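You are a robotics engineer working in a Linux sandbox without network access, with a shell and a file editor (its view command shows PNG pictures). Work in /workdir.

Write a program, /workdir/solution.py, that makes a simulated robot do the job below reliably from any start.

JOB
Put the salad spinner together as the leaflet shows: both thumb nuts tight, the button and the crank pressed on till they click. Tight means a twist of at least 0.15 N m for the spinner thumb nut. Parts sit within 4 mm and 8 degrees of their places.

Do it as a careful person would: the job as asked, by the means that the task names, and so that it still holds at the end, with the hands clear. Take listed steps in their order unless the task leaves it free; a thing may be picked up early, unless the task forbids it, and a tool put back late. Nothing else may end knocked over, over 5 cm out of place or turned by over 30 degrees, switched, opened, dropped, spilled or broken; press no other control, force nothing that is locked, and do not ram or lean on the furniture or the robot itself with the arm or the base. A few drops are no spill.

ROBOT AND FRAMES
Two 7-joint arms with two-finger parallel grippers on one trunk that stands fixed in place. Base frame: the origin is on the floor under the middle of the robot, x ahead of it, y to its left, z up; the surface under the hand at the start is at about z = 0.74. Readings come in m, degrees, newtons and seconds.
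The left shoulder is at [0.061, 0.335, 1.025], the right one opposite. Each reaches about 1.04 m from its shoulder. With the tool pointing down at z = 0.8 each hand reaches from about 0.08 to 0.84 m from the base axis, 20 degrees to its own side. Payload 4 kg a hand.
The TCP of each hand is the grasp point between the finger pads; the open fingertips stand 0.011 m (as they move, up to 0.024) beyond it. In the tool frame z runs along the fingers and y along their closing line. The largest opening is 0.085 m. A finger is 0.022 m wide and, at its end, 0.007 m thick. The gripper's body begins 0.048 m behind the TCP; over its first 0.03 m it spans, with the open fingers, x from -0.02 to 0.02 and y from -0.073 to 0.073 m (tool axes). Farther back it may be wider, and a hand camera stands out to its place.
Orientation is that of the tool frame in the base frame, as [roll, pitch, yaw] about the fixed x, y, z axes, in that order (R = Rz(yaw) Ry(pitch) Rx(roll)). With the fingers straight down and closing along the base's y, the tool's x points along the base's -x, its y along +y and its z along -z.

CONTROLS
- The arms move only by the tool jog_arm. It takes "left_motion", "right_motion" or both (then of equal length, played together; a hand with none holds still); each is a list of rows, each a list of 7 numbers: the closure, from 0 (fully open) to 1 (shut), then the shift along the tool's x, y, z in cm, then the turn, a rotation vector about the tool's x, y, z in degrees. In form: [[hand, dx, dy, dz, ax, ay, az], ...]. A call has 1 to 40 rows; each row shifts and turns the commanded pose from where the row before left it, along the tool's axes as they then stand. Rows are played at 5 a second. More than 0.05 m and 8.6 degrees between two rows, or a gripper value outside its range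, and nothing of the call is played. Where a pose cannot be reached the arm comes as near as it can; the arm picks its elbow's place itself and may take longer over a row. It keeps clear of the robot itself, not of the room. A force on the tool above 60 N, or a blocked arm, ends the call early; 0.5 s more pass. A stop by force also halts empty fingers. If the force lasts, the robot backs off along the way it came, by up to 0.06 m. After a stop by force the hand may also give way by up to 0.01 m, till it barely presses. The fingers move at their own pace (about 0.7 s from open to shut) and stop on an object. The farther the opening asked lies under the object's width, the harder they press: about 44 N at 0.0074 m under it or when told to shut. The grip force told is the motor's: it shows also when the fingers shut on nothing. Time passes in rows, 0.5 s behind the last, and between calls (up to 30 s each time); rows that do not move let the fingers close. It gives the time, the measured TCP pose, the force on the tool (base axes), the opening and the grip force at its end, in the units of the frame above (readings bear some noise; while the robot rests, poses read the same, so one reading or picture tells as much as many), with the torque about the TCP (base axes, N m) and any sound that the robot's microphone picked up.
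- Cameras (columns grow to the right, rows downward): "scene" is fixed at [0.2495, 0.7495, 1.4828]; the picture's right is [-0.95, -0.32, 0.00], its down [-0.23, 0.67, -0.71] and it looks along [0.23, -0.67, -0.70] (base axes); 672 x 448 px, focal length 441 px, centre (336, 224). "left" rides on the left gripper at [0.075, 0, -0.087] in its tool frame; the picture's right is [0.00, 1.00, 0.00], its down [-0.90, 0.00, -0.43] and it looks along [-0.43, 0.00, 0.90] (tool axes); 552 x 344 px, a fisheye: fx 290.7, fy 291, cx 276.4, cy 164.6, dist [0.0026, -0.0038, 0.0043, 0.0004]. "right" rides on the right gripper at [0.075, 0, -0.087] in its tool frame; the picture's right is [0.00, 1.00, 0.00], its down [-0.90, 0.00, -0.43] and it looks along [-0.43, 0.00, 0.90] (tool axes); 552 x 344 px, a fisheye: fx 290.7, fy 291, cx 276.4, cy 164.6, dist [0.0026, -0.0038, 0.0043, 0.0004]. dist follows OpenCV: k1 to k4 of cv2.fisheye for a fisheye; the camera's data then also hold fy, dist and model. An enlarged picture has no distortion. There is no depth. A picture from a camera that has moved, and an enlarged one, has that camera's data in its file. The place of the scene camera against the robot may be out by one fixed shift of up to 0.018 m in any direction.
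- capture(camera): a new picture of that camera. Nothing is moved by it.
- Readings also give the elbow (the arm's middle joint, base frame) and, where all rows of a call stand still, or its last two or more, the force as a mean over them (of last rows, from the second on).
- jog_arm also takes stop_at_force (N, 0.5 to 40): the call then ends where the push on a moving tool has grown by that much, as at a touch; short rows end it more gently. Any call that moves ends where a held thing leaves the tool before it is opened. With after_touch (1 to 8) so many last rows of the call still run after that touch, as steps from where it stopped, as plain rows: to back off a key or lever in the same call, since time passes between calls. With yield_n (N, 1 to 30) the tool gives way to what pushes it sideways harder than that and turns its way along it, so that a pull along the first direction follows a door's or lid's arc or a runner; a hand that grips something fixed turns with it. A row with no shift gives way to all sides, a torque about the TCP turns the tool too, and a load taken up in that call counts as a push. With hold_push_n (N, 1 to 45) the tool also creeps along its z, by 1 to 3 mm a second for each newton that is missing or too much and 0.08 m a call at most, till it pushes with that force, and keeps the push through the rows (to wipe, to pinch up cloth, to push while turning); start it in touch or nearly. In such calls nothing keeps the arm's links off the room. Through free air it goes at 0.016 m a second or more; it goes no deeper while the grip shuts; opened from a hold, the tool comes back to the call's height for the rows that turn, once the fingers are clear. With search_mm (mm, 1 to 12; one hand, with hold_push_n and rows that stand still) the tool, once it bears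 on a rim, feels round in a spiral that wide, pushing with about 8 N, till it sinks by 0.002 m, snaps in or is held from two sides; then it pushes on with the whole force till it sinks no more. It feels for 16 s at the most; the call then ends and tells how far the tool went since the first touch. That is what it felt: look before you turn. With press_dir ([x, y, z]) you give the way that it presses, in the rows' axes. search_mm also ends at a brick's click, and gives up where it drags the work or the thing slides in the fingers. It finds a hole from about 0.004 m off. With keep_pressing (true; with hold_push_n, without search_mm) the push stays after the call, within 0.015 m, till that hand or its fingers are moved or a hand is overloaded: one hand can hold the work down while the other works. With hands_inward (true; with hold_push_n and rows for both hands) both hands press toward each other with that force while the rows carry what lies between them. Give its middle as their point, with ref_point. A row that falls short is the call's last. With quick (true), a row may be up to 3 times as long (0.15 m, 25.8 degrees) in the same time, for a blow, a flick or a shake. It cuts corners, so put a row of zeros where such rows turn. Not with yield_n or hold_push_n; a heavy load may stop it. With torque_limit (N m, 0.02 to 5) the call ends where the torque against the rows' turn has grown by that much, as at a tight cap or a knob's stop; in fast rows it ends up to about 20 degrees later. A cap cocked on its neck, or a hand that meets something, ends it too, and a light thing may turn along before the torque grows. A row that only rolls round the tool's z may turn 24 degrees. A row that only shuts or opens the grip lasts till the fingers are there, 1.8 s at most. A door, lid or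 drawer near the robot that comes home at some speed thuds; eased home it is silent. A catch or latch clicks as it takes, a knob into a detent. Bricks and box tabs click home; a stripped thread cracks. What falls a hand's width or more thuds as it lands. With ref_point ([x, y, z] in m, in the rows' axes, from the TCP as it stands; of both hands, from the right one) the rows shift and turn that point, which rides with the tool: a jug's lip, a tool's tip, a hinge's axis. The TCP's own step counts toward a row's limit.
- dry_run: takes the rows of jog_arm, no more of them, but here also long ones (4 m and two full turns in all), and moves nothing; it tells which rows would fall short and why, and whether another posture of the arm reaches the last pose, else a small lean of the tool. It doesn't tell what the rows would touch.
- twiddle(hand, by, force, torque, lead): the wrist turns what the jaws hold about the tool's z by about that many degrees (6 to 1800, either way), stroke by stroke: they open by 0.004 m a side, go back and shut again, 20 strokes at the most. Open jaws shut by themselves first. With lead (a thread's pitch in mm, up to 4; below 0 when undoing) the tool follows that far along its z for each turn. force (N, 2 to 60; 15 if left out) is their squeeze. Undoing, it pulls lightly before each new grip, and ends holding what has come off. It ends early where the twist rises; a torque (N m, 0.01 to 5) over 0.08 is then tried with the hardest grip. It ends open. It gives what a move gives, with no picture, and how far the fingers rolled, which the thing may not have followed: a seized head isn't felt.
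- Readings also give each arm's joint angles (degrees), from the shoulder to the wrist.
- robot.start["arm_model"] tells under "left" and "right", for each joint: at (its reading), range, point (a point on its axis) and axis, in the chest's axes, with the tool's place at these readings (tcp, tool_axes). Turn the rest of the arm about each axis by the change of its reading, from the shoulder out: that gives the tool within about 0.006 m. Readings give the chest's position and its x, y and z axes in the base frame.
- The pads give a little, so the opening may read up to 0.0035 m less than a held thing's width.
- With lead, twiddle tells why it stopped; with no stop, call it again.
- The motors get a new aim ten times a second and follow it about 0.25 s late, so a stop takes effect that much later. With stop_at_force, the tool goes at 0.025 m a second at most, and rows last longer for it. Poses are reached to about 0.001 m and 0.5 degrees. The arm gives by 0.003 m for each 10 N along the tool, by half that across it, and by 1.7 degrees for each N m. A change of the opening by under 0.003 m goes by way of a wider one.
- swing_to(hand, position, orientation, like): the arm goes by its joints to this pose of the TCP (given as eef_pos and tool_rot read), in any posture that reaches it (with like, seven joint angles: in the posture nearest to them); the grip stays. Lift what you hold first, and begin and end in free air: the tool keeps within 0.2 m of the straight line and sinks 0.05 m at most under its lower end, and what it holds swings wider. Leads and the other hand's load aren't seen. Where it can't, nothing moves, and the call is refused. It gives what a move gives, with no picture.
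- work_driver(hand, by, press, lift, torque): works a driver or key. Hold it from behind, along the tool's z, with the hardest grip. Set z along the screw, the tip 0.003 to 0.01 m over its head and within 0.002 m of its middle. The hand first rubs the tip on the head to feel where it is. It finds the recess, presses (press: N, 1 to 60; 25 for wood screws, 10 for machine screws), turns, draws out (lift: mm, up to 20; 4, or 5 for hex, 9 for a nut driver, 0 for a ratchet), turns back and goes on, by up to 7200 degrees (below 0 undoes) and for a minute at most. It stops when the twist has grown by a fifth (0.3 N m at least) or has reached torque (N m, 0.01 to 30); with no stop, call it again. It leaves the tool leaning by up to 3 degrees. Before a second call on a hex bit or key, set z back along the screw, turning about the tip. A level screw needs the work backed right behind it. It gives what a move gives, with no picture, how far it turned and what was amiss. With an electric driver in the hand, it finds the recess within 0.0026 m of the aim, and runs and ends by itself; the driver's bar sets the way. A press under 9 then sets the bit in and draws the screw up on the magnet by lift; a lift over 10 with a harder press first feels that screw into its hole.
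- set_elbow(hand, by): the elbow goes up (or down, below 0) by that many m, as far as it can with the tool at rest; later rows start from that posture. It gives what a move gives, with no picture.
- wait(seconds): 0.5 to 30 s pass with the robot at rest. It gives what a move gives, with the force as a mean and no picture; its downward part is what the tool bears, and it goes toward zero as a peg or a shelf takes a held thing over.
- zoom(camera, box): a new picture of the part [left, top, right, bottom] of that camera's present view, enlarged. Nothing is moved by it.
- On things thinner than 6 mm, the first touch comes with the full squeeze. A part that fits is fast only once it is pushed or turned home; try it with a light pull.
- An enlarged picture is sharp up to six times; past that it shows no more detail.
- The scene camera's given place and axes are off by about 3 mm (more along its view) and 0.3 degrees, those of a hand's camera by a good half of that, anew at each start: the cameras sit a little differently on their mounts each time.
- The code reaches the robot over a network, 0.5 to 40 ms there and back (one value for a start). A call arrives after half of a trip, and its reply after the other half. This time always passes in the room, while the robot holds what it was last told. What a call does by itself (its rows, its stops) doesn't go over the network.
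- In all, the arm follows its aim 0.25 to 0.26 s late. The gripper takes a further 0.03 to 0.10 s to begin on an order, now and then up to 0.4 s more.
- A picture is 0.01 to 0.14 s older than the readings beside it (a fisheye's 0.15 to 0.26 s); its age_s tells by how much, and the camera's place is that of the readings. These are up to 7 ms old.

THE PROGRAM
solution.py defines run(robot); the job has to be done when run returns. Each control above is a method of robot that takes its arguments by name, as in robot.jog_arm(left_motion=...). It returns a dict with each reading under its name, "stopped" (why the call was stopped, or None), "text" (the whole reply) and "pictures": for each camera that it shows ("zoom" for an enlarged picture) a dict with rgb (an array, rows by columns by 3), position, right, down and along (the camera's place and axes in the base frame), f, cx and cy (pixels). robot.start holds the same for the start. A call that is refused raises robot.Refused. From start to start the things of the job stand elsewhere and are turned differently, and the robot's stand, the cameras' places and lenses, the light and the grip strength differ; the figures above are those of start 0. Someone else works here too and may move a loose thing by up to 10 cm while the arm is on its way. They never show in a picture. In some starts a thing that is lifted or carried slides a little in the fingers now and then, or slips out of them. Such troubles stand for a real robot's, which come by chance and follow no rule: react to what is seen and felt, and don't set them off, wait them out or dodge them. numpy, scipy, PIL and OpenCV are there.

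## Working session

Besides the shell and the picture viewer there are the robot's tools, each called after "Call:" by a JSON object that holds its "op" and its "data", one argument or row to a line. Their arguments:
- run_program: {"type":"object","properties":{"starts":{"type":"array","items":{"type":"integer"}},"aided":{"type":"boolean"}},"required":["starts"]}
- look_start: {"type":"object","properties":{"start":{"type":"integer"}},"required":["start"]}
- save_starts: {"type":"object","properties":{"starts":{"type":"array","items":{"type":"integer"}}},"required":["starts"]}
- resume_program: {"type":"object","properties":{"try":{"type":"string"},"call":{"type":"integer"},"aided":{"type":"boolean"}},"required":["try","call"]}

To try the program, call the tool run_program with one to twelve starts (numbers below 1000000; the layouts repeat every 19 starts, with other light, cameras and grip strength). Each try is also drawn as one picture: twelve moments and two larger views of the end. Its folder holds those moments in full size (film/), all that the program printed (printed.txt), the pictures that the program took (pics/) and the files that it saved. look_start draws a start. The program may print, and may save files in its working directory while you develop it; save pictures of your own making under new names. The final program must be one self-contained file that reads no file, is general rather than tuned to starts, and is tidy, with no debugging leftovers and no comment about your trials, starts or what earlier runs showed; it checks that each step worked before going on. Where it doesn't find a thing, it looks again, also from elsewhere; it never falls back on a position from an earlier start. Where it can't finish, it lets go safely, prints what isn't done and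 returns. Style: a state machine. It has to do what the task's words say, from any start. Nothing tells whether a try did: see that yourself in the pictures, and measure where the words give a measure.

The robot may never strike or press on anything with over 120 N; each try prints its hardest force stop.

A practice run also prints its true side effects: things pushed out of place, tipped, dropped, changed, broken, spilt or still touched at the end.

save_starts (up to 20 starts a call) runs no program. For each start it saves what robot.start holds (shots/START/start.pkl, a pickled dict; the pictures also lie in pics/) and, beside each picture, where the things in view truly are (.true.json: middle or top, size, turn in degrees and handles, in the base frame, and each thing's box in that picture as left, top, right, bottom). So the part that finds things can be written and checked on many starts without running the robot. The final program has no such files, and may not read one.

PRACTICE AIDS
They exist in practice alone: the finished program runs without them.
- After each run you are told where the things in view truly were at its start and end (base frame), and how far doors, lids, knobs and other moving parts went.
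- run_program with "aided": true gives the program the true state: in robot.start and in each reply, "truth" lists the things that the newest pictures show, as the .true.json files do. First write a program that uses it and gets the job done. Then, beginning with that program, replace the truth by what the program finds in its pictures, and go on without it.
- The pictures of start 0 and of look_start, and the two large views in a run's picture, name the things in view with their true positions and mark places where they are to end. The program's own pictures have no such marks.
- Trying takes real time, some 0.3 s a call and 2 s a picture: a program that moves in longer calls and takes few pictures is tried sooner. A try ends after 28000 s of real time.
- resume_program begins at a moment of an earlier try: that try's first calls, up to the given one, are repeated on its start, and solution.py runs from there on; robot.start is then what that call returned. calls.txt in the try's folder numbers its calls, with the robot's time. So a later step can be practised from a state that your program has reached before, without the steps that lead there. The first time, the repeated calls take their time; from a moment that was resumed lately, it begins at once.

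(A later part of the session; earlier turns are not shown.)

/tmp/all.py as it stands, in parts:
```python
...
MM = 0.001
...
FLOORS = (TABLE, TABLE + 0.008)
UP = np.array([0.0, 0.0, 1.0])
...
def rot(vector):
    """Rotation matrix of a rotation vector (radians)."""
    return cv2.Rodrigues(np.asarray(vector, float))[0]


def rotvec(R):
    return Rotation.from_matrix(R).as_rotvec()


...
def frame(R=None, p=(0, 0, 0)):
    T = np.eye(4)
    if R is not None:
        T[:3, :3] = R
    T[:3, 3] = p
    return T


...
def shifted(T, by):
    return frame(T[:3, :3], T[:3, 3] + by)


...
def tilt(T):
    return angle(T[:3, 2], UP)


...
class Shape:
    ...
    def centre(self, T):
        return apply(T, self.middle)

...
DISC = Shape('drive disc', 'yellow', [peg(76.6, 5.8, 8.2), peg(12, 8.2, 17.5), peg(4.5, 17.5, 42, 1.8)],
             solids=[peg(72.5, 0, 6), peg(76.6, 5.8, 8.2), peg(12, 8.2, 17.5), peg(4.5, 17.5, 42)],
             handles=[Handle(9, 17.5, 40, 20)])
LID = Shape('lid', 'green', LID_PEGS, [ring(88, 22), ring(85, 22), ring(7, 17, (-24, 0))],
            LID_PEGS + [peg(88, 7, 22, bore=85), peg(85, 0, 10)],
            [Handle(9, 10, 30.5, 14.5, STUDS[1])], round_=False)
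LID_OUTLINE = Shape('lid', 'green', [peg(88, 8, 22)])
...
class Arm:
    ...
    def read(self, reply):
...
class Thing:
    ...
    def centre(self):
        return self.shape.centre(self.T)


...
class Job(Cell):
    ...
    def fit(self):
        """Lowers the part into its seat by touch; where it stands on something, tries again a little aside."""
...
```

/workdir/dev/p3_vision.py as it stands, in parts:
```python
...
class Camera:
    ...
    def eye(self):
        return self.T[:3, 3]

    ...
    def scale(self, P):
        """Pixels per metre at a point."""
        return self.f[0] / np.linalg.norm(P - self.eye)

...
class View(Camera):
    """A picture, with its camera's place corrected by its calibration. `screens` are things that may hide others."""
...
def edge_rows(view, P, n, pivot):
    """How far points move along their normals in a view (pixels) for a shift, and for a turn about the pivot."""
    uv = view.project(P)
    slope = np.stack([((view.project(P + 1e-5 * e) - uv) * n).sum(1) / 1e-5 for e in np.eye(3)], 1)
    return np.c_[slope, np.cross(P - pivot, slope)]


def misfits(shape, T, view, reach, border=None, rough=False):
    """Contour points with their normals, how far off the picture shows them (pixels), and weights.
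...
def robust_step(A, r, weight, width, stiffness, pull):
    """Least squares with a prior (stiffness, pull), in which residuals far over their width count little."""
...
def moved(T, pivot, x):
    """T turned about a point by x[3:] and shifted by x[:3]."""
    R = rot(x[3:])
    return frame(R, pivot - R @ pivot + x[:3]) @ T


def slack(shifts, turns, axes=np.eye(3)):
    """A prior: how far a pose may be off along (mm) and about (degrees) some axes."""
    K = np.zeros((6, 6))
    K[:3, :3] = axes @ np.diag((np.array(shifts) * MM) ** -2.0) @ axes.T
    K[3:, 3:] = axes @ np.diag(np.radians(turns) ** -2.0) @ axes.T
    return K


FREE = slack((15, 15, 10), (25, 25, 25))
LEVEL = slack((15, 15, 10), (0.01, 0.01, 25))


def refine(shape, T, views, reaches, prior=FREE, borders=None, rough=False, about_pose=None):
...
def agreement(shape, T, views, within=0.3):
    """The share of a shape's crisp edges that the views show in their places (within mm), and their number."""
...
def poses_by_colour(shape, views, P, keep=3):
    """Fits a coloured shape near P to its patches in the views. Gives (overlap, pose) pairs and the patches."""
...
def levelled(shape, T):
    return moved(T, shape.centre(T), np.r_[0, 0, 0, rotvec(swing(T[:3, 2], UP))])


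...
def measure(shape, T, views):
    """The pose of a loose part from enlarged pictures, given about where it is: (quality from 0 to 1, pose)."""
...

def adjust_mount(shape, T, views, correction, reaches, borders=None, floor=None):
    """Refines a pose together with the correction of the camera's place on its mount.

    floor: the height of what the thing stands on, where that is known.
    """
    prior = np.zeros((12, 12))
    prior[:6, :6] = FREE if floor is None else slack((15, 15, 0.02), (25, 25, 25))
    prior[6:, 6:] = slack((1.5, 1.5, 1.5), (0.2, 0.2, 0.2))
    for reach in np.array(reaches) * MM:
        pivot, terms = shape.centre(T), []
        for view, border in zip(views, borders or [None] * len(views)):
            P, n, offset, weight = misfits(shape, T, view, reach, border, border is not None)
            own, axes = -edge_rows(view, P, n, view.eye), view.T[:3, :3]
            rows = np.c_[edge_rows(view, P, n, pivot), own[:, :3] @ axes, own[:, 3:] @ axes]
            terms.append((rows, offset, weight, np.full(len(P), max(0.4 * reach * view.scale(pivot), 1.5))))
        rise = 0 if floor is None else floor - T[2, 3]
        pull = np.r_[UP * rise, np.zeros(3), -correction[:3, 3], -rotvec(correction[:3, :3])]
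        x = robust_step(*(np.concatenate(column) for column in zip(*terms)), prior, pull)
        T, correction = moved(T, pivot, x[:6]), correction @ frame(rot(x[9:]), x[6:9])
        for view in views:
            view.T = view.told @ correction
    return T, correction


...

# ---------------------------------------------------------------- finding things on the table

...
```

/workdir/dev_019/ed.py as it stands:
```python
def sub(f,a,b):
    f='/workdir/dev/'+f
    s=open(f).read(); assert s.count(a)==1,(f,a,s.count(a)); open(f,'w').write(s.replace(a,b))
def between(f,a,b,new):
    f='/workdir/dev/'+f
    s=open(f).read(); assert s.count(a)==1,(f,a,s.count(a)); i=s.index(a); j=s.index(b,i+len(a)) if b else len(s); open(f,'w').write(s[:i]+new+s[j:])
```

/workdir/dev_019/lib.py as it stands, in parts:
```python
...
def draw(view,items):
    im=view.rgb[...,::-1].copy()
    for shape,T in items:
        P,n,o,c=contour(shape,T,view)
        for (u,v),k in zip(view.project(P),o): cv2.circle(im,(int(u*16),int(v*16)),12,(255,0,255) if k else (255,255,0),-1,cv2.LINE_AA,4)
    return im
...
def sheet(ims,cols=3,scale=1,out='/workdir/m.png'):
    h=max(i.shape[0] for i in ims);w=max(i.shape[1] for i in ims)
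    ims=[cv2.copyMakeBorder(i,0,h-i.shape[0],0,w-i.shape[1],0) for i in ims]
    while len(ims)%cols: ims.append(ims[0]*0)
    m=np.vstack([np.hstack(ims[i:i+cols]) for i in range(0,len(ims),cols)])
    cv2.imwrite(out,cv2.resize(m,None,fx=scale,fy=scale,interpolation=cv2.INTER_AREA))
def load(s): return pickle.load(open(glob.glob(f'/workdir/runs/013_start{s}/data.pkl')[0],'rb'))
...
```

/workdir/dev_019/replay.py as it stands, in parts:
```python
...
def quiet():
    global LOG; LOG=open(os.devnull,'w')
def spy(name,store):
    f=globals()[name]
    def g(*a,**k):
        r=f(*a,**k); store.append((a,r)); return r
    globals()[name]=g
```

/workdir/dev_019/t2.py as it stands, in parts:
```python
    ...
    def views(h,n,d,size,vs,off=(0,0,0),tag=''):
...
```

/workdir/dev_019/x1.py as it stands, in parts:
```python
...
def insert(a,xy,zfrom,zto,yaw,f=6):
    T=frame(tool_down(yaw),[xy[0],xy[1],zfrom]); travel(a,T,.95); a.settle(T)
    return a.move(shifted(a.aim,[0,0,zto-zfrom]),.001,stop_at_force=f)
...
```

```bash
cd /workdir/dev; cat ed.py build.sh py; cat > /tmp/e1.py <<'EOF'
from ed import *
between('p3_vision.py', 'def adjust_mount(', '# ---------------------------------------------------------------- finding things', '''def adjust_mount(shape, T, views, correction, reaches, prior=FREE, borders=None):
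    """Refines a pose, under a prior that ties it to where it begins, together with the correction of the camera's
    place on its mount."""
    stiffness, home = np.zeros((12, 12)), T
    stiffness[:6, :6], stiffness[6:, 6:] = prior, slack((1.5, 1.5, 1.5), (0.2, 0.2, 0.2))
    for reach in np.array(reaches) * MM:
        pivot, terms = shape.centre(T), []
        for view, border in zip(views, borders or [None] * len(views)):
            view.T = view.told @ correction
            P, n, offset, weight = misfits(shape, T, view, reach, border, border is not None)
            own, axes = -edge_rows(view, P, n, view.eye), view.T[:3, :3]
            rows = np.c_[edge_rows(view, P, n, pivot), own[:, :3] @ axes, own[:, 3:] @ axes]
            terms.append((rows, offset, weight, np.full(len(P), max(0.4 * reach * view.scale(pivot), 1.5))))
        pull = np.r_[shape.centre(home) - pivot, np.zeros(3), -correction[:3, 3], -rotvec(correction[:3, :3])]
        x = robust_step(*(np.concatenate(column) for column in zip(*terms)), stiffness, pull)
        T, correction = moved(T, pivot, x[:6]), correction @ frame(rot(x[9:]), x[6:9])
    for view in views:
        view.T = view.told @ correction
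    return T, correction


def calibration(shape, T, views):
    """How a hand's camera sits on its mount, from views of the disc or the lid from several sides; None if unclear.

    The thing mostly lies flat on a board or on the table, which tells its height better than the views do.
    """
    outline = LID_OUTLINE if shape is LID else shape
    poses, patches = poses_by_colour(outline, views, shape.centre(T))
    if len(patches) < len(views):
        return None
    T, rough = adjust_mount(outline, poses[0][1], views, np.eye(4), (6, 4, 3, 2, 1.5), FREE, [p.border for p in patches])
    T, tried = measure(shape, T, views)[1], []
    for flat in (False, True):
        S, correction = levelled(shape, T) if flat else T, rough
        S, correction = adjust_mount(shape, S, views, correction, (2.5, 2, 1.5, 1, 0.7, 0.5), LEVEL if flat else FREE)
        sink = min((z - S[2, 3] for z in FLOORS), key=abs)
        if flat and abs(sink) < 0.0035:
            correction = shifted(correction, views[0].T[2, :3] * sink)
            S, correction = adjust_mount(shape, shifted(S, UP * sink), views, correction, (1, 0.7, 0.5, 0.4, 0.4),
                                         slack((15, 15, 0.02), (0.01, 0.01, 25)))
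        clearness = [agreement(shape, S, [view], 0.5)[0] for view in views]
        if min(clearness) > 0.5:
            tried.append((np.mean(clearness) + 0.05 * flat, correction))
    return max(tried, key=lambda pair: pair[0])[1] if tried else None


''')
EOF
python3 - <<'EOF'
import sys; sys.path.insert(0,'.')
exec(open('/tmp/e1.py').read())
EOF
grep -n "FLOORS" p*_*.py; sed -n 1,30p lib.py | head -20
cat > /tmp/c2r.py <<'EOF'
exec(open('/workdir/dev/replay.py').read())
quiet()
CAL=pickle.load(open('/tmp/cal19.pkl','rb'))
def mk(L):
    out=[]
    for p,b in L:
        v=View(p,np.eye(4)); v.blind=b; out.append(v)
    return out
st=[]; spy('adjust_mount',st)
for s,got in CAL.items():
    for side,name,T,L,tr in got:
        sh=LID if name=='lid' else DISC; st.clear(); V=mk(L); c=calibration(sh,T,V)
        print(s,side[0],name[:4],'|',*['z%.1f t%.1f c%s'%(r[0][2,3]*1e3,tilt(r[0]),r[1][:3,3]*1e3) for a,r in st[1:]],'chose',[k for k,(a,r) in enumerate(st) if r[1] is c],'err',(sh.centre(st[-1][1][0])-tr[0]['centre'])[:2]*1e3,'agr',[round(float(agreement(sh,st[-1][1][0],[v],.5)[0]),2) for v in V])
EOF
time python3 /tmp/c2r.py 2>&1 | tail -20
```

```text
def sub(f,a,b):
    f='/workdir/dev/'+f
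    s=open(f).read(); assert s.count(a)==1,(f,a,s.count(a)); open(f,'w').write(s.replace(a,b))
def between(f,a,b,new):
    f='/workdir/dev/'+f
    s=open(f).read(); assert s.count(a)==1,(f,a,s.count(a)); i=s.index(a); j=s.index(b,i+len(a)) if b else len(s); open(f,'w').write(s[:i]+new+s[j:])
#!/bin/bash
cd /workdir/dev; cat p[0-9]*.py "$@" > ../solution.py; python3 -m py_compile ../solution.py
#!/bin/bash
rm -f /workdir/m.png; PYTHONPATH=/workdir/dev:$PYTHONPATH exec python3 "$@"
p1_geo.py:19:FLOORS = (TABLE, TABLE + 0.008)
p3_vision.py:460:    nudges += [shifted(T, sight / sight[2] * (z - shape.lowest(T))) for z in FLOORS]
p3_vision.py:515:        sink = min((z - S[2, 3] for z in FLOORS), key=abs)
import sys,glob,pickle,json,os,time
sys.path.insert(0,'/workdir')
src=''.join(open(f).read() for f in sorted(glob.glob('/workdir/dev/p[0-9]*.py')))
open('/tmp/all.py','w').write(src)
exec(compile(src,'/tmp/all.py','exec'))
np.set_printoptions(precision=1,suppress=True,linewidth=200)
def draw(view,items):
    im=view.rgb[...,::-1].copy()
    for shape,T in items:
        P,n,o,c=contour(shape,T,view)
        for (u,v),k in zip(view.project(P),o): cv2.circle(im,(int(u*16),int(v*16)),12,(255,0,255) if k else (255,255,0),-1,cv2.LINE_AA,4)
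    return im
def crop(view,im,P,size,out=200):
    u,v=view.project(P); s=size*view.scale(P)/out
    return cv2.warpAffine(im,np.array([[s,0,u-s*out/2],[0,s,v-s*out/2]]),(out,out),flags=cv2.WARP_INVERSE_MAP|cv2.INTER_LINEAR)
def sheet(ims,cols=3,scale=1,out='/workdir/m.png'):
    h=max(i.shape[0] for i in ims);w=max(i.shape[1] for i in ims)
    ims=[cv2.copyMakeBorder(i,0,h-i.shape[0],0,w-i.shape[1],0) for i in ims]
    while len(ims)%cols: ims.append(ims[0]*0)
    m=np.vstack([np.hstack(ims[i:i+cols]) for i in range(0,len(ims),cols)])
3 r lid | z746.1 t1.9 c[-0.5 -0.4  1.9] z742.9 t0.0 c[-0.  -1.3  4.4] z740.0 t0.0 c[-0.  -1.8  7.2] chose [1] err [ 0.2 -0.1] agr [0.93, 0.38, 0.86]
3 l driv | z746.9 t0.2 c[ 0.9  0.3 -1.1] z746.9 t0.0 c[ 0.9  0.3 -1.1] z748.0 t0.0 c[ 0.8  0.8 -2. ] chose [3] err [-1.  0.] agr [0.89, 0.81, 0.87]
5 r lid | z748.3 t0.1 c[-0.8  0.7  0.7] z748.3 t0.0 c[-0.8  1.   0.8] z748.0 t0.0 c[-0.7  0.8  1.1] chose [3] err [0.5 0.5] agr [0.91, 0.82, 0.84]
5 l driv | z746.5 t0.2 c[-0.9  0.1 -2.2] z746.6 t0.0 c[-1.   0.1 -2.3] z748.0 t0.0 c[-1.   0.7 -3.4] chose [1] err [-0.9 -0.2] agr [0.88, 0.76, 0.88]
6 r lid | z747.8 t0.4 c[-0.8 -0.5  4.9] z747.8 t0.0 c[-0.6  0.1  5.1] z748.0 t0.0 c[-0.6  0.2  4.9] chose [3] err [0.2 0.5] agr [0.93, 0.82, 0.86]
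6 l driv | z746.8 t0.2 c[-1.2  0.1  0.9] z746.8 t0.0 c[-1.2  0.2  1. ] z748.0 t0.0 c[-1.3  0.7 -0. ] chose [1] err [-0.9 -1.1] agr [0.9, 0.77, 0.87]
7 r lid | z746.0 t2.0 c[ 0.2 -0.6  0.9] z743.2 t0.0 c[ 0.5 -1.1  3.1] z740.0 t0.0 c[ 0.5 -1.8  6.1] chose [1] err [ 0.1 -0.2] agr [0.92, 0.37, 0.85]
7 l driv | z746.9 t0.2 c[ 0.1 -0.8 -1.1] z746.9 t0.0 c[ 0.2 -1.  -1.2] z748.0 t0.0 c[ 0.1 -0.5 -2.1] chose [3] err [-0.1  1.2] agr [0.89, 0.8, 0.86]
8 r lid | z747.9 t0.1 c[-0.3  0.2  0.6] z747.9 t0.0 c[-0.1  0.2  0.6] z748.0 t0.0 c[-0.1  0.3  0.5] chose [3] err [0.4 0.2] agr [0.93, 0.83, 0.85]
8 l driv | z747.4 t0.2 c[-0.  -0.6  0.8] z747.4 t0.0 c[-0.1 -0.7  0.7] z748.0 t0.0 c[-0.1 -0.5  0.3] chose [3] err [ 1.  -1.3] agr [0.9, 0.85, 0.9]
12 r lid | z745.7 t1.7 c[-0.3  0.1  2.1] z747.2 t0.0 c[0.1 0.9 0.6] z748.0 t0.0 c[ 0.6 -0.4 -0.7] chose [3] err [ 0.2 -0.2] agr [0.93, 0.82, 0.85]
12 l driv | z747.4 t0.2 c[ 0.2 -0.3  0.7] z747.4 t0.0 c[ 0.  -0.2  0.7] z748.0 t0.0 c[ 0.  -0.   0.3] chose [3] err [-0.3 -0.1] agr [0.9, 0.9, 0.91]
13 r lid | z748.3 t0.0 c[-0.  -0.6  8.2] z748.3 t0.0 c[-0.  -0.6  8.2] z748.0 t0.0 c[ 0.1 -0.8  8.5] chose [3] err [ 0.1 -0. ] agr [0.93, 0.83, 0.86]
13 l driv | z747.1 t0.1 c[-0.2 -0.4 -1.1] z747.1 t0.0 c[-0.2 -0.5 -1.2] z748.0 t0.0 c[-0.2 -0.1 -1.9] chose [3] err [ 0.7 -0.6] agr [0.9, 0.85, 0.91]
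16 r lid | z745.6 t2.0 c[ 0.3 -2.1  2.6] z742.9 t0.0 c[ 0.6 -2.8  4.8] z740.0 t0.0 c[ 0.5 -3.   7.6] chose [1] err [-0.3  0. ] agr [0.91, 0.38, 0.83]
16 l driv | z747.0 t0.1 c[-0.4 -0.6 -2.3] z747.0 t0.0 c[-0.4 -0.6 -2.3] z748.0 t0.0 c[-0.4 -0.2 -3.1] chose [3] err [ 0.9 -0.9] agr [0.91, 0.84, 0.89]
18 r lid | z745.6 t2.1 c[-0.  -0.9  1.3] z742.7 t0.0 c[ 0.2 -1.8  3.5] z740.0 t0.0 c[ 0.2 -2.1  6.1] chose [1] err [ 0.1 -0.5] agr [0.94, 0.39, 0.86]
18 l driv | z746.4 t0.2 c[ 0.4  0.3 -0.8] z746.5 t0.0 c[ 0.5  0.2 -0.9] z748.0 t0.0 c[ 0.4  0.7 -2.2] chose [3] err [-0.2  0.8] agr [0.88, 0.78, 0.88]
real	0m42.294s
user	0m41.256s
sys	0m1.586s
```

```bash
cd /workdir/dev; grep -n "^LID\|^DISC" -A4 p2_shapes.py | head -40; cat > /tmp/c3.py <<'EOF'
exec(open('/workdir/dev/replay.py').read())
quiet()
CAL=pickle.load(open('/tmp/cal19.pkl','rb'))
def mk(L):
    out=[]
    for p,b in L:
        v=View(p,np.eye(4)); v.blind=b; out.append(v)
    return out
st=[]; spy('adjust_mount',st); ims=[]
for s in (3,13):
    side,name,T,L,tr=CAL[s][0]; st.clear(); V=mk(L); c=calibration(LID,T,V)
    for a,r in st: print(s,'z%.1f t%.1f c%s'%(r[0][2,3]*1e3,tilt(r[0]),r[1][:3,3]*1e3))
    S,c=st[1][1]
    for v in V: v.T=v.told@c; ims.append(draw(v,[(LID,S)]))
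sheet(ims,3,0.8)
EOF
python3 /tmp/c3.py
```

```text
54:LID_PEGS = ([peg(4.5, 10, 30.5, at=at) for at in STUDS] + [peg(3, 30.5, 46, 1, at=at) for at in STUDS]
55-            + [peg(3, 10, 25.7, 0.6, at=(x, 0)) for x in (22, 54)] + [peg(9.5, 10, 17, at=(-24, 0))])
56-
57-BOWL = Shape('bowl', None, [peg(2.5, 3, 16, 0.8)], [ring(85, 100), ring(82.2, 100)],
58-             [peg(85, 0, 100, bore=82), peg(85, 0, 3), peg(2.5, 0, 16)])
--
63:DISC = Shape('drive disc', 'yellow', [peg(76.6, 5.8, 8.2), peg(12, 8.2, 17.5), peg(4.5, 17.5, 42, 1.8)],
64-             solids=[peg(72.5, 0, 6), peg(76.6, 5.8, 8.2), peg(12, 8.2, 17.5), peg(4.5, 17.5, 42)],
65-             handles=[Handle(9, 17.5, 40, 20)])
66:LID = Shape('lid', 'green', LID_PEGS, [ring(88, 22), ring(85, 22), ring(7, 17, (-24, 0))],
67-            LID_PEGS + [peg(88, 7, 22, bore=85), peg(85, 0, 10)],
68-            [Handle(9, 10, 30.5, 14.5, STUDS[1])], round_=False)
69:LID_OUTLINE = Shape('lid', 'green', [peg(88, 8, 22)])
70-PINION = gear('red pinion', 'red', 10.2, 5)
71-IDLER = gear('blue idler gear', 'blue', 12, 3.65)
72-CRANK_GEAR = Shape('orange crank gear', 'orange',
73-                   [peg(20, 0, 7, kind='toothed'), peg(9, 7, 18), peg(5.5, 18, 40, 1.6)],
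--
125:LID_HEIGHT = 93
126-STEPS = [
127-    Step(BUSH, (0, 0, 4), 12),
128-    Step(BASKET, (0, 0, 7), 13),
129-    Step(DISC, (0, 0, 79), 7, onto=(BASKET, (0, 0, 7))),
3 z747.3 t2.1 c[-0.5 -0.8  2.1]
3 z746.1 t1.9 c[-0.5 -0.4  1.9]
3 z742.9 t0.0 c[-0.  -1.3  4.4]
3 z740.0 t0.0 c[-0.  -1.8  7.2]
13 z748.7 t1.3 c[-0.2 -1.  10.1]
13 z748.3 t0.0 c[-0.  -0.6  8.2]
13 z748.3 t0.0 c[-0.  -0.6  8.2]
13 z748.0 t0.0 c[ 0.1 -0.8  8.5]
```

View /workdir/m.png

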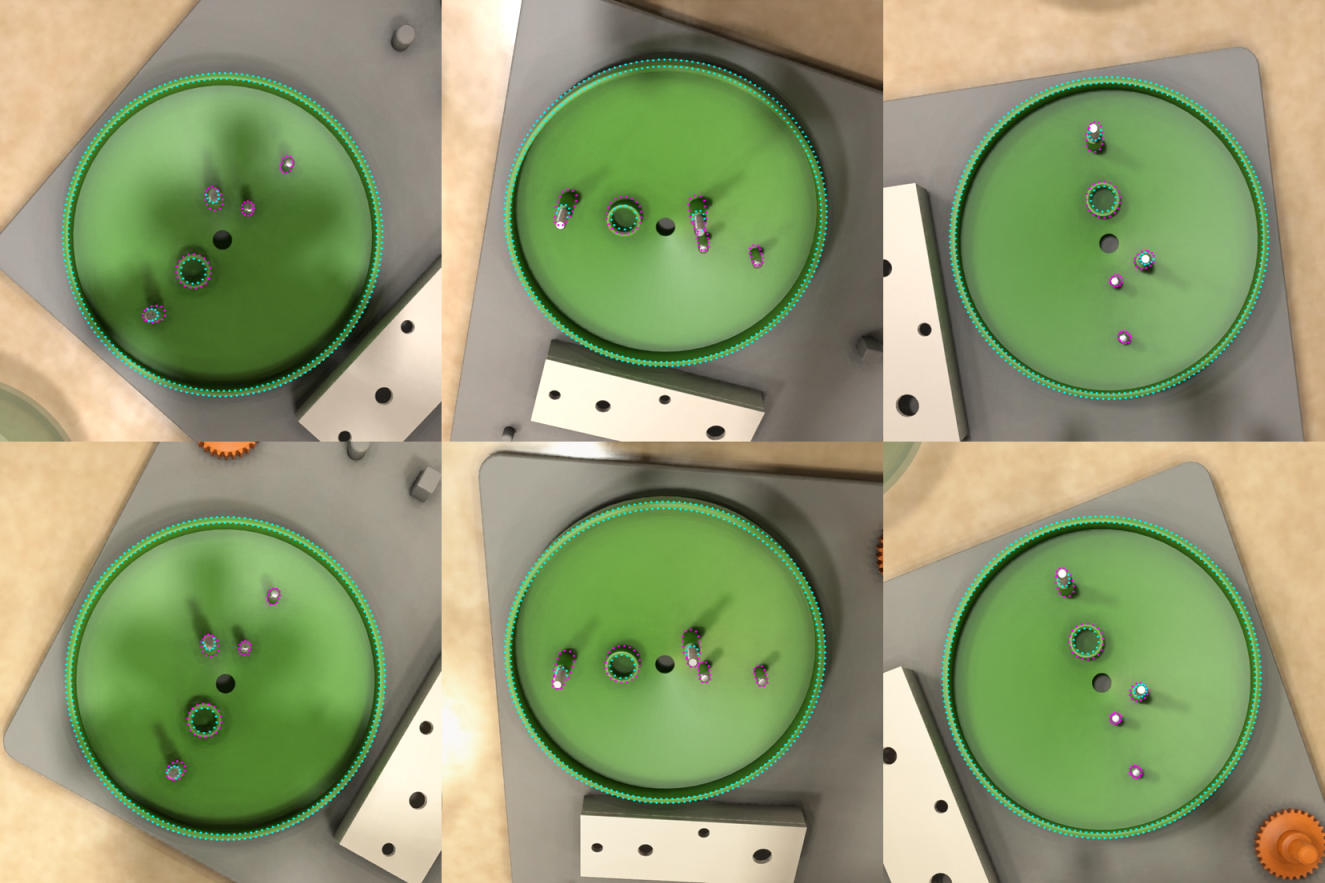

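```bash
cd /workdir/dev; cat > /tmp/e1.py <<'EOF'
from ed import *
between('p3_vision.py', '    T, rough = adjust_mount(outline', '# ---------------------------------------------------------------- finding things', '''    T, rough = adjust_mount(outline, poses[0][1], views, np.eye(4), (6, 4, 3, 2, 1.5), FREE, [p.border for p in patches])
    T, free = adjust_mount(shape, measure(shape, T, views)[1], views, rough, (1.5, 1, 0.7, 0.5, 0.4))
    flat = levelled(shape, T)
    sink = min((z - flat[2, 3] for z in FLOORS), key=abs)
    fits = [(T, free)]
    if tilt(T) < 3 and abs(sink) < 0.004:
        starts = [shifted(free, views[0].T[2, :3] * (sink + rise * MM)) for rise in (-1.5, 0, 1.5)]
        fits += [adjust_mount(shape, shifted(flat, UP * sink), views, start, (2, 1.5, 1, 0.7, 0.5, 0.4), GROUNDED)
                 for start in starts]

    def clearness(fit):
        for view in views:
            view.T = view.told @ fit[1]
        return min(agreement(shape, fit[0], [view], 0.5)[0] for view in views) + 0.06 * (fit[1] is not free)

    best = max(fits, key=clearness)
    return best[1] if clearness(best) > 0.5 else None


''')
sub('p3_vision.py', 'LEVEL = slack((15, 15, 10), (0.01, 0.01, 25))\n', 'LEVEL = slack((15, 15, 10), (0.01, 0.01, 25))\nGROUNDED = slack((15, 15, 0.02), (0.01, 0.01, 25))\n')
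EOF
python3 - <<'EOF'
import sys; sys.path.insert(0,'.')
exec(open('/tmp/e1.py').read())
EOF
cat > /tmp/c2r.py <<'EOF'
exec(open('/workdir/dev/replay.py').read())
quiet()
CAL=pickle.load(open('/tmp/cal19.pkl','rb'))
def mk(L):
    out=[]
    for p,b in L:
        v=View(p,np.eye(4)); v.blind=b; out.append(v)
    return out
st=[]; spy('adjust_mount',st)
for s,got in CAL.items():
    for side,name,T,L,tr in got:
        sh=LID if name=='lid' else DISC; st.clear(); V=mk(L); c=calibration(sh,T,V)
        k=[k for k,(a,r) in enumerate(st) if r[1] is c][0]
        print(s,side[0],name[:4],'|',*['z%.1f c%s'%(r[0][2,3]*1e3,r[1][:3,3]*1e3) for a,r in st[1:]],'chose',k,'err',(sh.centre(st[k][1][0])-tr[0]['centre'])[:2]*1e3,'agr',[round(float(agreement(sh,st[k][1][0],[v],.5)[0]),2) for v in V])
EOF
time python3 /tmp/c2r.py 2>&1 | tail -20
```

```text
3 r lid | z746.1 c[-0.5 -0.4  1.8] z748.0 c[-0.2 -0.4 -0.3] z748.0 c[-0.2 -0.4 -0.3] z748.0 c[-0.2 -0.4 -0.3] chose 4 err [ 0.1 -0.2] agr [0.94, 0.84, 0.85]
3 l driv | z746.9 c[ 1.   0.3 -1.1] z748.0 c[ 0.8  0.7 -2. ] z748.0 c[ 0.8  0.7 -2. ] z748.0 c[ 0.8  0.8 -2. ] chose 1 err [-1.1 -0. ] agr [0.92, 0.88, 0.9]
5 r lid | z748.3 c[-0.8  0.7  0.7] z748.0 c[-0.7  0.8  1.1] z748.0 c[-0.7  0.8  1.1] z748.0 c[-0.7  0.8  1.1] chose 4 err [0.5 0.5] agr [0.91, 0.82, 0.84]
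5 l driv | z746.5 c[-0.9  0.1 -2.2] z748.0 c[-1.   0.7 -3.4] z748.0 c[-1.   0.7 -3.4] z748.0 c[-1.   0.7 -3.4] chose 1 err [-1.1 -0.2] agr [0.92, 0.89, 0.9]
6 r lid | z747.8 c[-0.8 -0.5  4.9] z748.0 c[-0.6  0.2  4.9] z748.0 c[-0.6  0.2  4.9] z748.0 c[-0.6  0.2  4.9] chose 4 err [0.2 0.5] agr [0.93, 0.82, 0.86]
6 l driv | z746.8 c[-1.2  0.1  0.9] z748.0 c[-1.3  0.7 -0. ] z748.0 c[-1.3  0.7 -0. ] z748.0 c[-1.3  0.7 -0. ] chose 1 err [-0.9 -1.1] agr [0.92, 0.88, 0.91]
7 r lid | z746.0 c[ 0.1 -0.6  0.9] z748.0 c[ 0.9 -0.6 -1.5] z748.0 c[ 0.9 -0.6 -1.5] z748.0 c[ 0.9 -0.6 -1.5] chose 4 err [ 0.1 -0.1] agr [0.92, 0.82, 0.84]
7 l driv | z746.9 c[ 0.1 -0.8 -1.1] z748.0 c[ 0.1 -0.5 -2.1] z748.0 c[ 0.1 -0.5 -2.1] z748.0 c[ 0.1 -0.5 -2.1] chose 1 err [-0.2  1.3] agr [0.91, 0.87, 0.89]
8 r lid | z747.9 c[-0.3  0.2  0.6] z748.0 c[-0.2  0.3  0.5] z748.0 c[-0.2  0.3  0.5] z748.0 c[-0.2  0.3  0.5] chose 4 err [0.4 0.2] agr [0.93, 0.83, 0.85]
8 l driv | z747.4 c[-0.  -0.6  0.8] z748.0 c[-0.1 -0.5  0.3] z748.0 c[-0.1 -0.5  0.3] z748.0 c[-0.1 -0.5  0.3] chose 2 err [ 1.  -1.3] agr [0.9, 0.85, 0.9]
12 r lid | z745.7 c[-0.3  0.1  2.1] z748.0 c[ 0.6 -0.4 -0.7] z748.0 c[ 0.6 -0.4 -0.7] z748.0 c[ 0.6 -0.4 -0.7] chose 4 err [ 0.2 -0.2] agr [0.92, 0.82, 0.85]
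12 l driv | z747.4 c[ 0.2 -0.3  0.7] z748.0 c[ 0.  -0.   0.3] z748.0 c[ 0.  -0.   0.3] z748.0 c[ 0.  -0.   0.3] chose 4 err [-0.3 -0.1] agr [0.9, 0.9, 0.91]
13 r lid | z748.3 c[ 0.  -0.6  8.2] z748.0 c[ 0.1 -0.8  8.5] z748.0 c[ 0.1 -0.8  8.5] z748.0 c[ 0.1 -0.8  8.5] chose 3 err [ 0.1 -0. ] agr [0.93, 0.83, 0.86]
13 l driv | z747.1 c[-0.2 -0.4 -1.1] z748.0 c[-0.2 -0.1 -1.9] z748.0 c[-0.2 -0.1 -1.9] z748.0 c[-0.2 -0.1 -1.9] chose 2 err [ 0.7 -0.6] agr [0.9, 0.85, 0.91]
16 r lid | z745.6 c[ 0.3 -2.1  2.7] z748.0 c[ 0.7 -1.9 -0. ] z748.0 c[ 0.7 -1.9 -0. ] z748.0 c[ 0.7 -1.9 -0. ] chose 3 err [-0.3  0.1] agr [0.92, 0.82, 0.84]
16 l driv | z747.0 c[-0.4 -0.6 -2.3] z748.0 c[-0.4 -0.2 -3.1] z748.0 c[-0.4 -0.2 -3.1] z748.0 c[-0.4 -0.2 -3.1] chose 4 err [ 0.9 -0.9] agr [0.91, 0.84, 0.89]
18 r lid | z745.6 c[-0.  -0.9  1.3] z748.0 c[-0.3 -1.  -1.5] z748.0 c[-0.4 -1.  -1.5] z748.0 c[-0.4 -1.  -1.5] chose 4 err [ 0.2 -0.5] agr [0.92, 0.74, 0.83]
18 l driv | z746.4 c[ 0.4  0.3 -0.8] z748.0 c[ 0.4  0.7 -2.2] z748.0 c[ 0.4  0.7 -2.2] z748.0 c[ 0.4  0.7 -2.2] chose 1 err [-0.3  1. ] agr [0.9, 0.88, 0.91]
real	0m50.409s
user	0m49.207s
sys	0m1.774s
```

```bash
cd /workdir/dev; cat > /tmp/e1.py <<'EOF'
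from ed import *
between('p3_vision.py', '    T, rough = adjust_mount(outline', '# ---------------------------------------------------------------- finding things', '''    borders = [patch.border for patch in patches]
    T, correction = adjust_mount(outline, poses[0][1], views, np.eye(4), (6, 4, 3, 2, 1.5), FREE, borders)
    T, correction = adjust_mount(shape, measure(shape, T, views)[1], views, correction, (1.5, 1, 0.7, 0.5, 0.4))
    sink = min((z - levelled(shape, T)[2, 3] for z in FLOORS), key=abs)
    if tilt(T) < 3 and abs(sink) < 0.0035:
        T, correction = shifted(levelled(shape, T), UP * sink), shifted(correction, views[0].T[2, :3] * sink)
        T, correction = adjust_mount(shape, T, views, correction, (2, 1.5, 1, 0.7, 0.5, 0.4), GROUNDED)
    return correction if min(agreement(shape, T, [view], 0.5)[0] for view in views) > 0.5 else None


''')
EOF
python3 - <<'EOF'
import sys; sys.path.insert(0,'.')
exec(open('/tmp/e1.py').read())
EOF
python3 /tmp/c2r.py 2>&1 | grep " r "; grep -n -i "reach\|joint" /workdir/runs/019_start1/log.txt | cut -c1-330 | head -8
```

```text
3 r lid | z746.1 c[-0.5 -0.4  1.8] z748.0 c[-0.2 -0.4 -0.3] chose 2 err [ 0.1 -0.2] agr [0.94, 0.84, 0.85]
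5 r lid | z748.3 c[-0.8  0.7  0.7] z748.0 c[-0.7  0.8  1.1] chose 2 err [0.5 0.5] agr [0.91, 0.82, 0.84]
6 r lid | z747.8 c[-0.8 -0.5  4.9] z748.0 c[-0.6  0.2  4.9] chose 2 err [0.2 0.5] agr [0.93, 0.82, 0.86]
7 r lid | z746.0 c[ 0.1 -0.6  0.9] z748.0 c[ 0.9 -0.6 -1.5] chose 2 err [ 0.1 -0.1] agr [0.92, 0.82, 0.84]
8 r lid | z747.9 c[-0.3  0.2  0.6] z748.0 c[-0.2  0.3  0.5] chose 2 err [0.4 0.2] agr [0.93, 0.83, 0.85]
12 r lid | z745.7 c[-0.3  0.1  2.1] z748.0 c[ 0.6 -0.4 -0.7] chose 2 err [ 0.2 -0.2] agr [0.93, 0.81, 0.85]
13 r lid | z748.3 c[ 0.  -0.6  8.2] z748.0 c[ 0.1 -0.8  8.5] chose 2 err [ 0.1 -0. ] agr [0.93, 0.83, 0.86]
16 r lid | z745.6 c[ 0.3 -2.1  2.7] z748.0 c[ 0.7 -1.9 -0. ] chose 2 err [-0.3  0.1] agr [0.92, 0.82, 0.84]
18 r lid | z745.6 c[-0.  -0.9  1.3] z748.0 c[-0.4 -1.  -1.5] chose 2 err [ 0.2 -0.5] agr [0.92, 0.74, 0.83]
2:  #1 2s r set_ by=0.3 [ 488.8 -237.3 1051.9] yaw0.0 [ 0.1 -0.1] F [-0.6  0.2 -0.2] Mz-0.02 gap84.9/0N j7 159 el [ 20 -35 142] right hand out of reach, approached as far as the arm can: row 1
36:  #33 38s r jog_5  [ 682.2 -280.3 1037. ] yaw-179.7 [-1.7  6.4] F [0.1 0.1 0.4] Mz0.04 gap84.9/0N j7 -5 el [ 42 -31 123] right hand out of reach, approached as far as the arm can: row 5 (row 5: joint 6 at its end (1 is at the shoulder); short by 0.009 m and 5.0 degrees)
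67:  #59 64s r jog_5  [ 682.5 -280.1 1037.5] yaw-179.5 [-1.5  6.3] F [-0.9  0.3 -0.1] Mz-0.01 gap84.9/0N j7 -4 el [ 42 -31 123] right hand out of reach, approached as far as the arm can: row 5 (row 5: joint 6 at its end (1 is at the shoulder); short by 0.008 m and 4.0 degrees)
98:  #85 91s r jog_5  [ 681.5 -281.6 1036.3] yaw-179.3 [-1.8  6.4] F [ 0.8 -0.3  0.6] Mz-0.01 gap84.9/0N j7 -4 el [ 42 -31 124] right hand out of reach, approached as far as the arm can: row 5 (row 5: joint 6 at its end (1 is at the shoulder); short by 0.008 m and 4.0 degrees)
129:  #111 117s r jog_5  [ 680.6 -281.7 1037.2] yaw-179.6 [-1.6  6.5] F [-0.2  0.3  0. ] Mz-0.02 gap84.9/0N j7 -4 el [ 42 -31 124] right hand out of reach, approached as far as the arm can: row 5 (row 5: joint 6 at its end (1 is at the shoulder); short by 0.008 m and 4.0 degrees)
160:  #137 146s r jog_5  [ 681.6 -281.5 1036.9] yaw-179.0 [-1.7  6.6] F [0.1 0.4 0.2] Mz-0.02 gap84.9/0N j7 -4 el [ 42 -31 123] right hand out of reach, approached as far as the arm can: row 5 (row 5: joint 6 at its end (1 is at the shoulder); short by 0.007 m and 4.0 degrees)
191:  #163 175s r jog_5  [ 681.7 -280.6 1036.4] yaw-180.0 [-1.8  6.8] F [-0.2 -0.9  0.4] Mz0.03 gap84.9/0N j7 -5 el [ 43 -31 123] right hand out of reach, approached as far as the arm can: row 5 (row 5: joint 6 at its end (1 is at the shoulder); short by 0.008 m and 5.0 degrees)
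222:  #189 201s r jog_5  [ 682.7 -279.9 1035.5] yaw-179.3 [-1.7  6.7] F [-0.3 -0.6 -1. ] Mz-0.01 gap84.9/0N j7 -4 el [ 43 -30 123] right hand out of reach, approached as far as the arm can: row 5 (row 5: joint 6 at its end (1 is at the shoulder); short by 0.008 m and 4.0 degrees)
```

```bash
cd /workdir/dev; cat h.py | head -120; python3 - <<'EOF'
import pickle
s=pickle.load(open('/workdir/shots/0/start.pkl','rb'))
print(s['arm_model']['left']['range'], s['arm_model']['right']['range'])
EOF
```

```text
# ---- development harness
import pickle, time, sys, os, traceback
LOG = sys.stdout if 'DEVLOG' in os.environ else open('log.txt', 'w', buffering=1)
np.set_printoptions(precision=1, suppress=True, linewidth=220)
TRUE_NAMES = {'bowl': 'spinner bowl', 'basket': 'spinner basket', 'lid': 'spinner lid', 'thumb nut': 'spinner thumb nut', 'crank': 'spinner crank', 'bare lid': 'spinner lid', 'covered lid': 'spinner lid'}
SHAPES = {k: v for k, v in list(globals().items()) if isinstance(v, Shape)}
def say(*a): print(*a, file=LOG)
def show(shape, T): return '%s c%s foot%.1f tilt%.1f yaw%.1f' % (shape.name, shape.centre(T) * 1e3, T[2, 3] * 1e3, tilt(T), heading(T[:, 0]))
class Proxy:
    def __init__(self, robot, n=0):
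        self.robot, self.start, self.Refused, self.n, self.truth, self.t = robot, robot.start, robot.Refused, n, [], 0
        self.out = None if 'DEVLOG' in os.environ else open('replies.pkl', 'wb')
        self.keep(robot.start); self.joints = {s: robot.start[s + '_joint angles'] for s in ('left', 'right')}
    def keep(self, r):
        if self.out:
            r = dict(r)
            if r.get('pictures'): r['pictures'] = {k: dict(p, rgb=cv2.imencode('.png', p['rgb'])[1]) for k, p in r['pictures'].items()}
            pickle.dump((self.n, r), self.out); self.out.flush()
    def __getattr__(self, name):
        def call(**kw):
            self.n += 1
            try: r = getattr(self.robot, name)(**kw)
            except self.Refused as e:
                say('  #%d %s REFUSED %s' % (self.n, name, e)); self.keep(dict(refused=str(e))); raise
            self.keep(r); self.t = r.get('time', self.t)
            if r.get('truth'): self.truth = r['truth']
            side = kw.get('hand') or kw.get('camera') or ('left' if 'left_motion' in kw else 'right' if 'right_motion' in kw else self.__dict__.get('side', 'left'))
            self.side = side; rows = kw.get(side + '_motion'); k = side + '_'
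            opts = ' '.join('%s=%s' % (a[:4], b) for a, b in kw.items() if 'motion' not in a and a not in ('camera', 'hand', 'position', 'orientation', 'like'))
            if 'like' in kw: opts += ' from %s like %s got %s' % tuple(np.round(x).astype(int) for x in (self.joints[side], kw['like'], r[k + 'joint angles']))
            if k + 'joint angles' in r: self.joints = {s: r[s + '_joint angles'] for s in ('left', 'right')}
            extra = ' '.join(l for l in r.get('text', '').split('\n') if not l.startswith(('left_', 'right_', 'chest', 'time', 'left joints', 'right joints', 'truth')))[:200]
            if name in ('zoom', 'capture') or k + 'eef_pos' not in r: say('  #%d %s %s %s' % (self.n, name, side[0], opts))
            else:
                l, y = lean_and_yaw(Rotation.from_euler('xyz', r[k + 'tool_rot'], degrees=True).as_matrix())
                say('  #%d %.0fs %s %s%s %s' % (self.n, self.t, side[0], name[:4], len(rows) if rows else '', opts), np.array(r[k + 'eef_pos']) * 1e3, 'yaw%.1f' % y, np.degrees(l[:2]), 'F', np.array(r[k + 'force']), 'Mz%.2f gap%.1f/%.0fN j7 %.0f el' % (r[k + 'moment'][2], r[k + 'finger_gap'] * 1e3, r[k + 'gripper_force'], r[k + 'joint angles'][6]), np.round(np.array(r[k + 'elbow']) * 100).astype(int), extra)
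            return r
        return call
def versus(shape, T):
    L = [t for t in (PROXY.truth if PROXY else []) if t['name'] == TRUE_NAMES.get(shape.name, shape.name)]
    if not L: return ''
    t = min(L, key=lambda t: np.linalg.norm(t['centre'] - shape.centre(T)))
    d = (shape.centre(T) - t['centre']) * 1e3; d[2] = (shape.lowest(T) - t['foot_top_z'][0]) * 1e3
    return '| err %s true tilt %s yaw %s' % (d, t.get('tilt'), t.get('yaw'))
DEPTH = [0]
def traced(name):
    f = globals()[name]
    def g(*a, **k):
        DEPTH[0] += 1; t0 = time.process_time()
        try: r = f(*a, **k)
        finally: DEPTH[0] -= 1
        if not DEPTH[0]:
            if name in ('measure', 'best_fit'): say('    %s[%s] q%.2f' % (name, sys._getframe(1).f_code.co_name, r[0]), show(a[0], r[1]), versus(a[0], r[1]))
            elif name == 'calibration': say('    calibration', None if r is None else (r[:3, 3] * 1e3, np.degrees(rotvec(r[:3, :3])) * 10))
            elif name == 'sightings': say('    sightings', a[0].name, [('%.2f' % q, a[0].centre(T) * 1e3) for q, T in r[:4]])
            elif name in ('plan_fitting', 'plan_turning'):
                G = r if name == 'plan_fitting' or r is None else r[0]
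                say('    ' + name, None if G is None else ('w', G.width, 'gap', G.gap, 'tcp', G.hand[:3, 3] * 1e3, 'lean %.0f' % angle(G.hand[:3, 2], -UP), 'slant %.0f' % angle((a[1].T @ G.hand)[:3, 2], -UP)), '%.1fs' % (time.process_time() - t0))
            elif name == 'plan_putting_down': say('    plan_putting_down', None if r is None else show(a[1], r))
        return r
    globals()[name] = g
for _n in 'measure best_fit calibration sightings plan_fitting plan_turning plan_putting_down'.split(): traced(_n)
class Saver(pickle.Pickler):
    def persistent_id(self, o):
        if isinstance(o, Shape): return [k for k, v in SHAPES.items() if v is o][0]
        if isinstance(o, Proxy): return 'proxy'
        if o is PROXY.Refused: return 'refused'
        for c in (Thing, Arm, Grasp, Handle):
            if o is c: return 'class:' + c.__name__
class Loader(pickle.Unpickler):
    def persistent_load(self, k): return PROXY if k == 'proxy' else PROXY.Refused if k == 'refused' else globals()[k[6:]] if k.startswith('class:') else SHAPES[k]
STATE_NAMES = 'survey prepare find search take put_down carry fit check press screw recover finish give_up'.split()
def instrument(job):
    for n in STATE_NAMES:
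        def w(n=n, f=getattr(job, n)):
            say('== %d %s %s call %d' % (job.done, STEPS[min(job.done, 12)].shape.name, n, PROXY.n))
            if PROXY.out:
                os.makedirs('states', exist_ok=True)
                with open('states/%04d_%s.pkl' % (PROXY.n, n), 'wb') as o: Saver(o).dump({k: v for k, v in job.__dict__.items() if k not in STATE_NAMES})
            if job.done >= STOP_AT: return None
            try: return f()
            except Trouble as e: say('   TROUBLE', job.done, n, e); NOTES.append('%d:%s:%s' % (job.done, n, str(e)[-28:])); raise
            finally:
                if n in ('search', 'put_down'): NOTES.append('%d:%s' % (job.done, n))
        setattr(job, n, w)
NOTES, STOP_AT, RESUME, PROXY = [], 99, None, None
def run(robot):
    global PROXY
    PROXY = Proxy(robot)
    if RESUME:
        job = Job.__new__(Job); path = RESUME(robot) if callable(RESUME) else RESUME
        job.__dict__.update(Loader(open(path, 'rb')).load()); PROXY.n, first = int(os.path.basename(path)[:4]), os.path.basename(path)[5:-4]
        instrument(job); survey = job.survey
        def once(): job.survey = survey; return getattr(job, first)
        job.survey = once
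    else:
        job = Job(PROXY); instrument(job)
    try: job.run()
    except Exception: say(traceback.format_exc()); print(traceback.format_exc()[-400:])
    print('done', job.done, 'calls', PROXY.n, 'cpu %.0f' % time.process_time(), *NOTES)
[[-175.0, 175.0], [-126.0, 126.0], [-175.0, 175.0], [2.0, 145.0], [-175.0, 175.0], [-117.0, 117.0], [-175.0, 175.0]] [[-175.0, 175.0], [-126.0, 126.0], [-175.0, 175.0], [2.0, 145.0], [-175.0, 175.0], [-117.0, 117.0], [-175.0, 175.0]]
```

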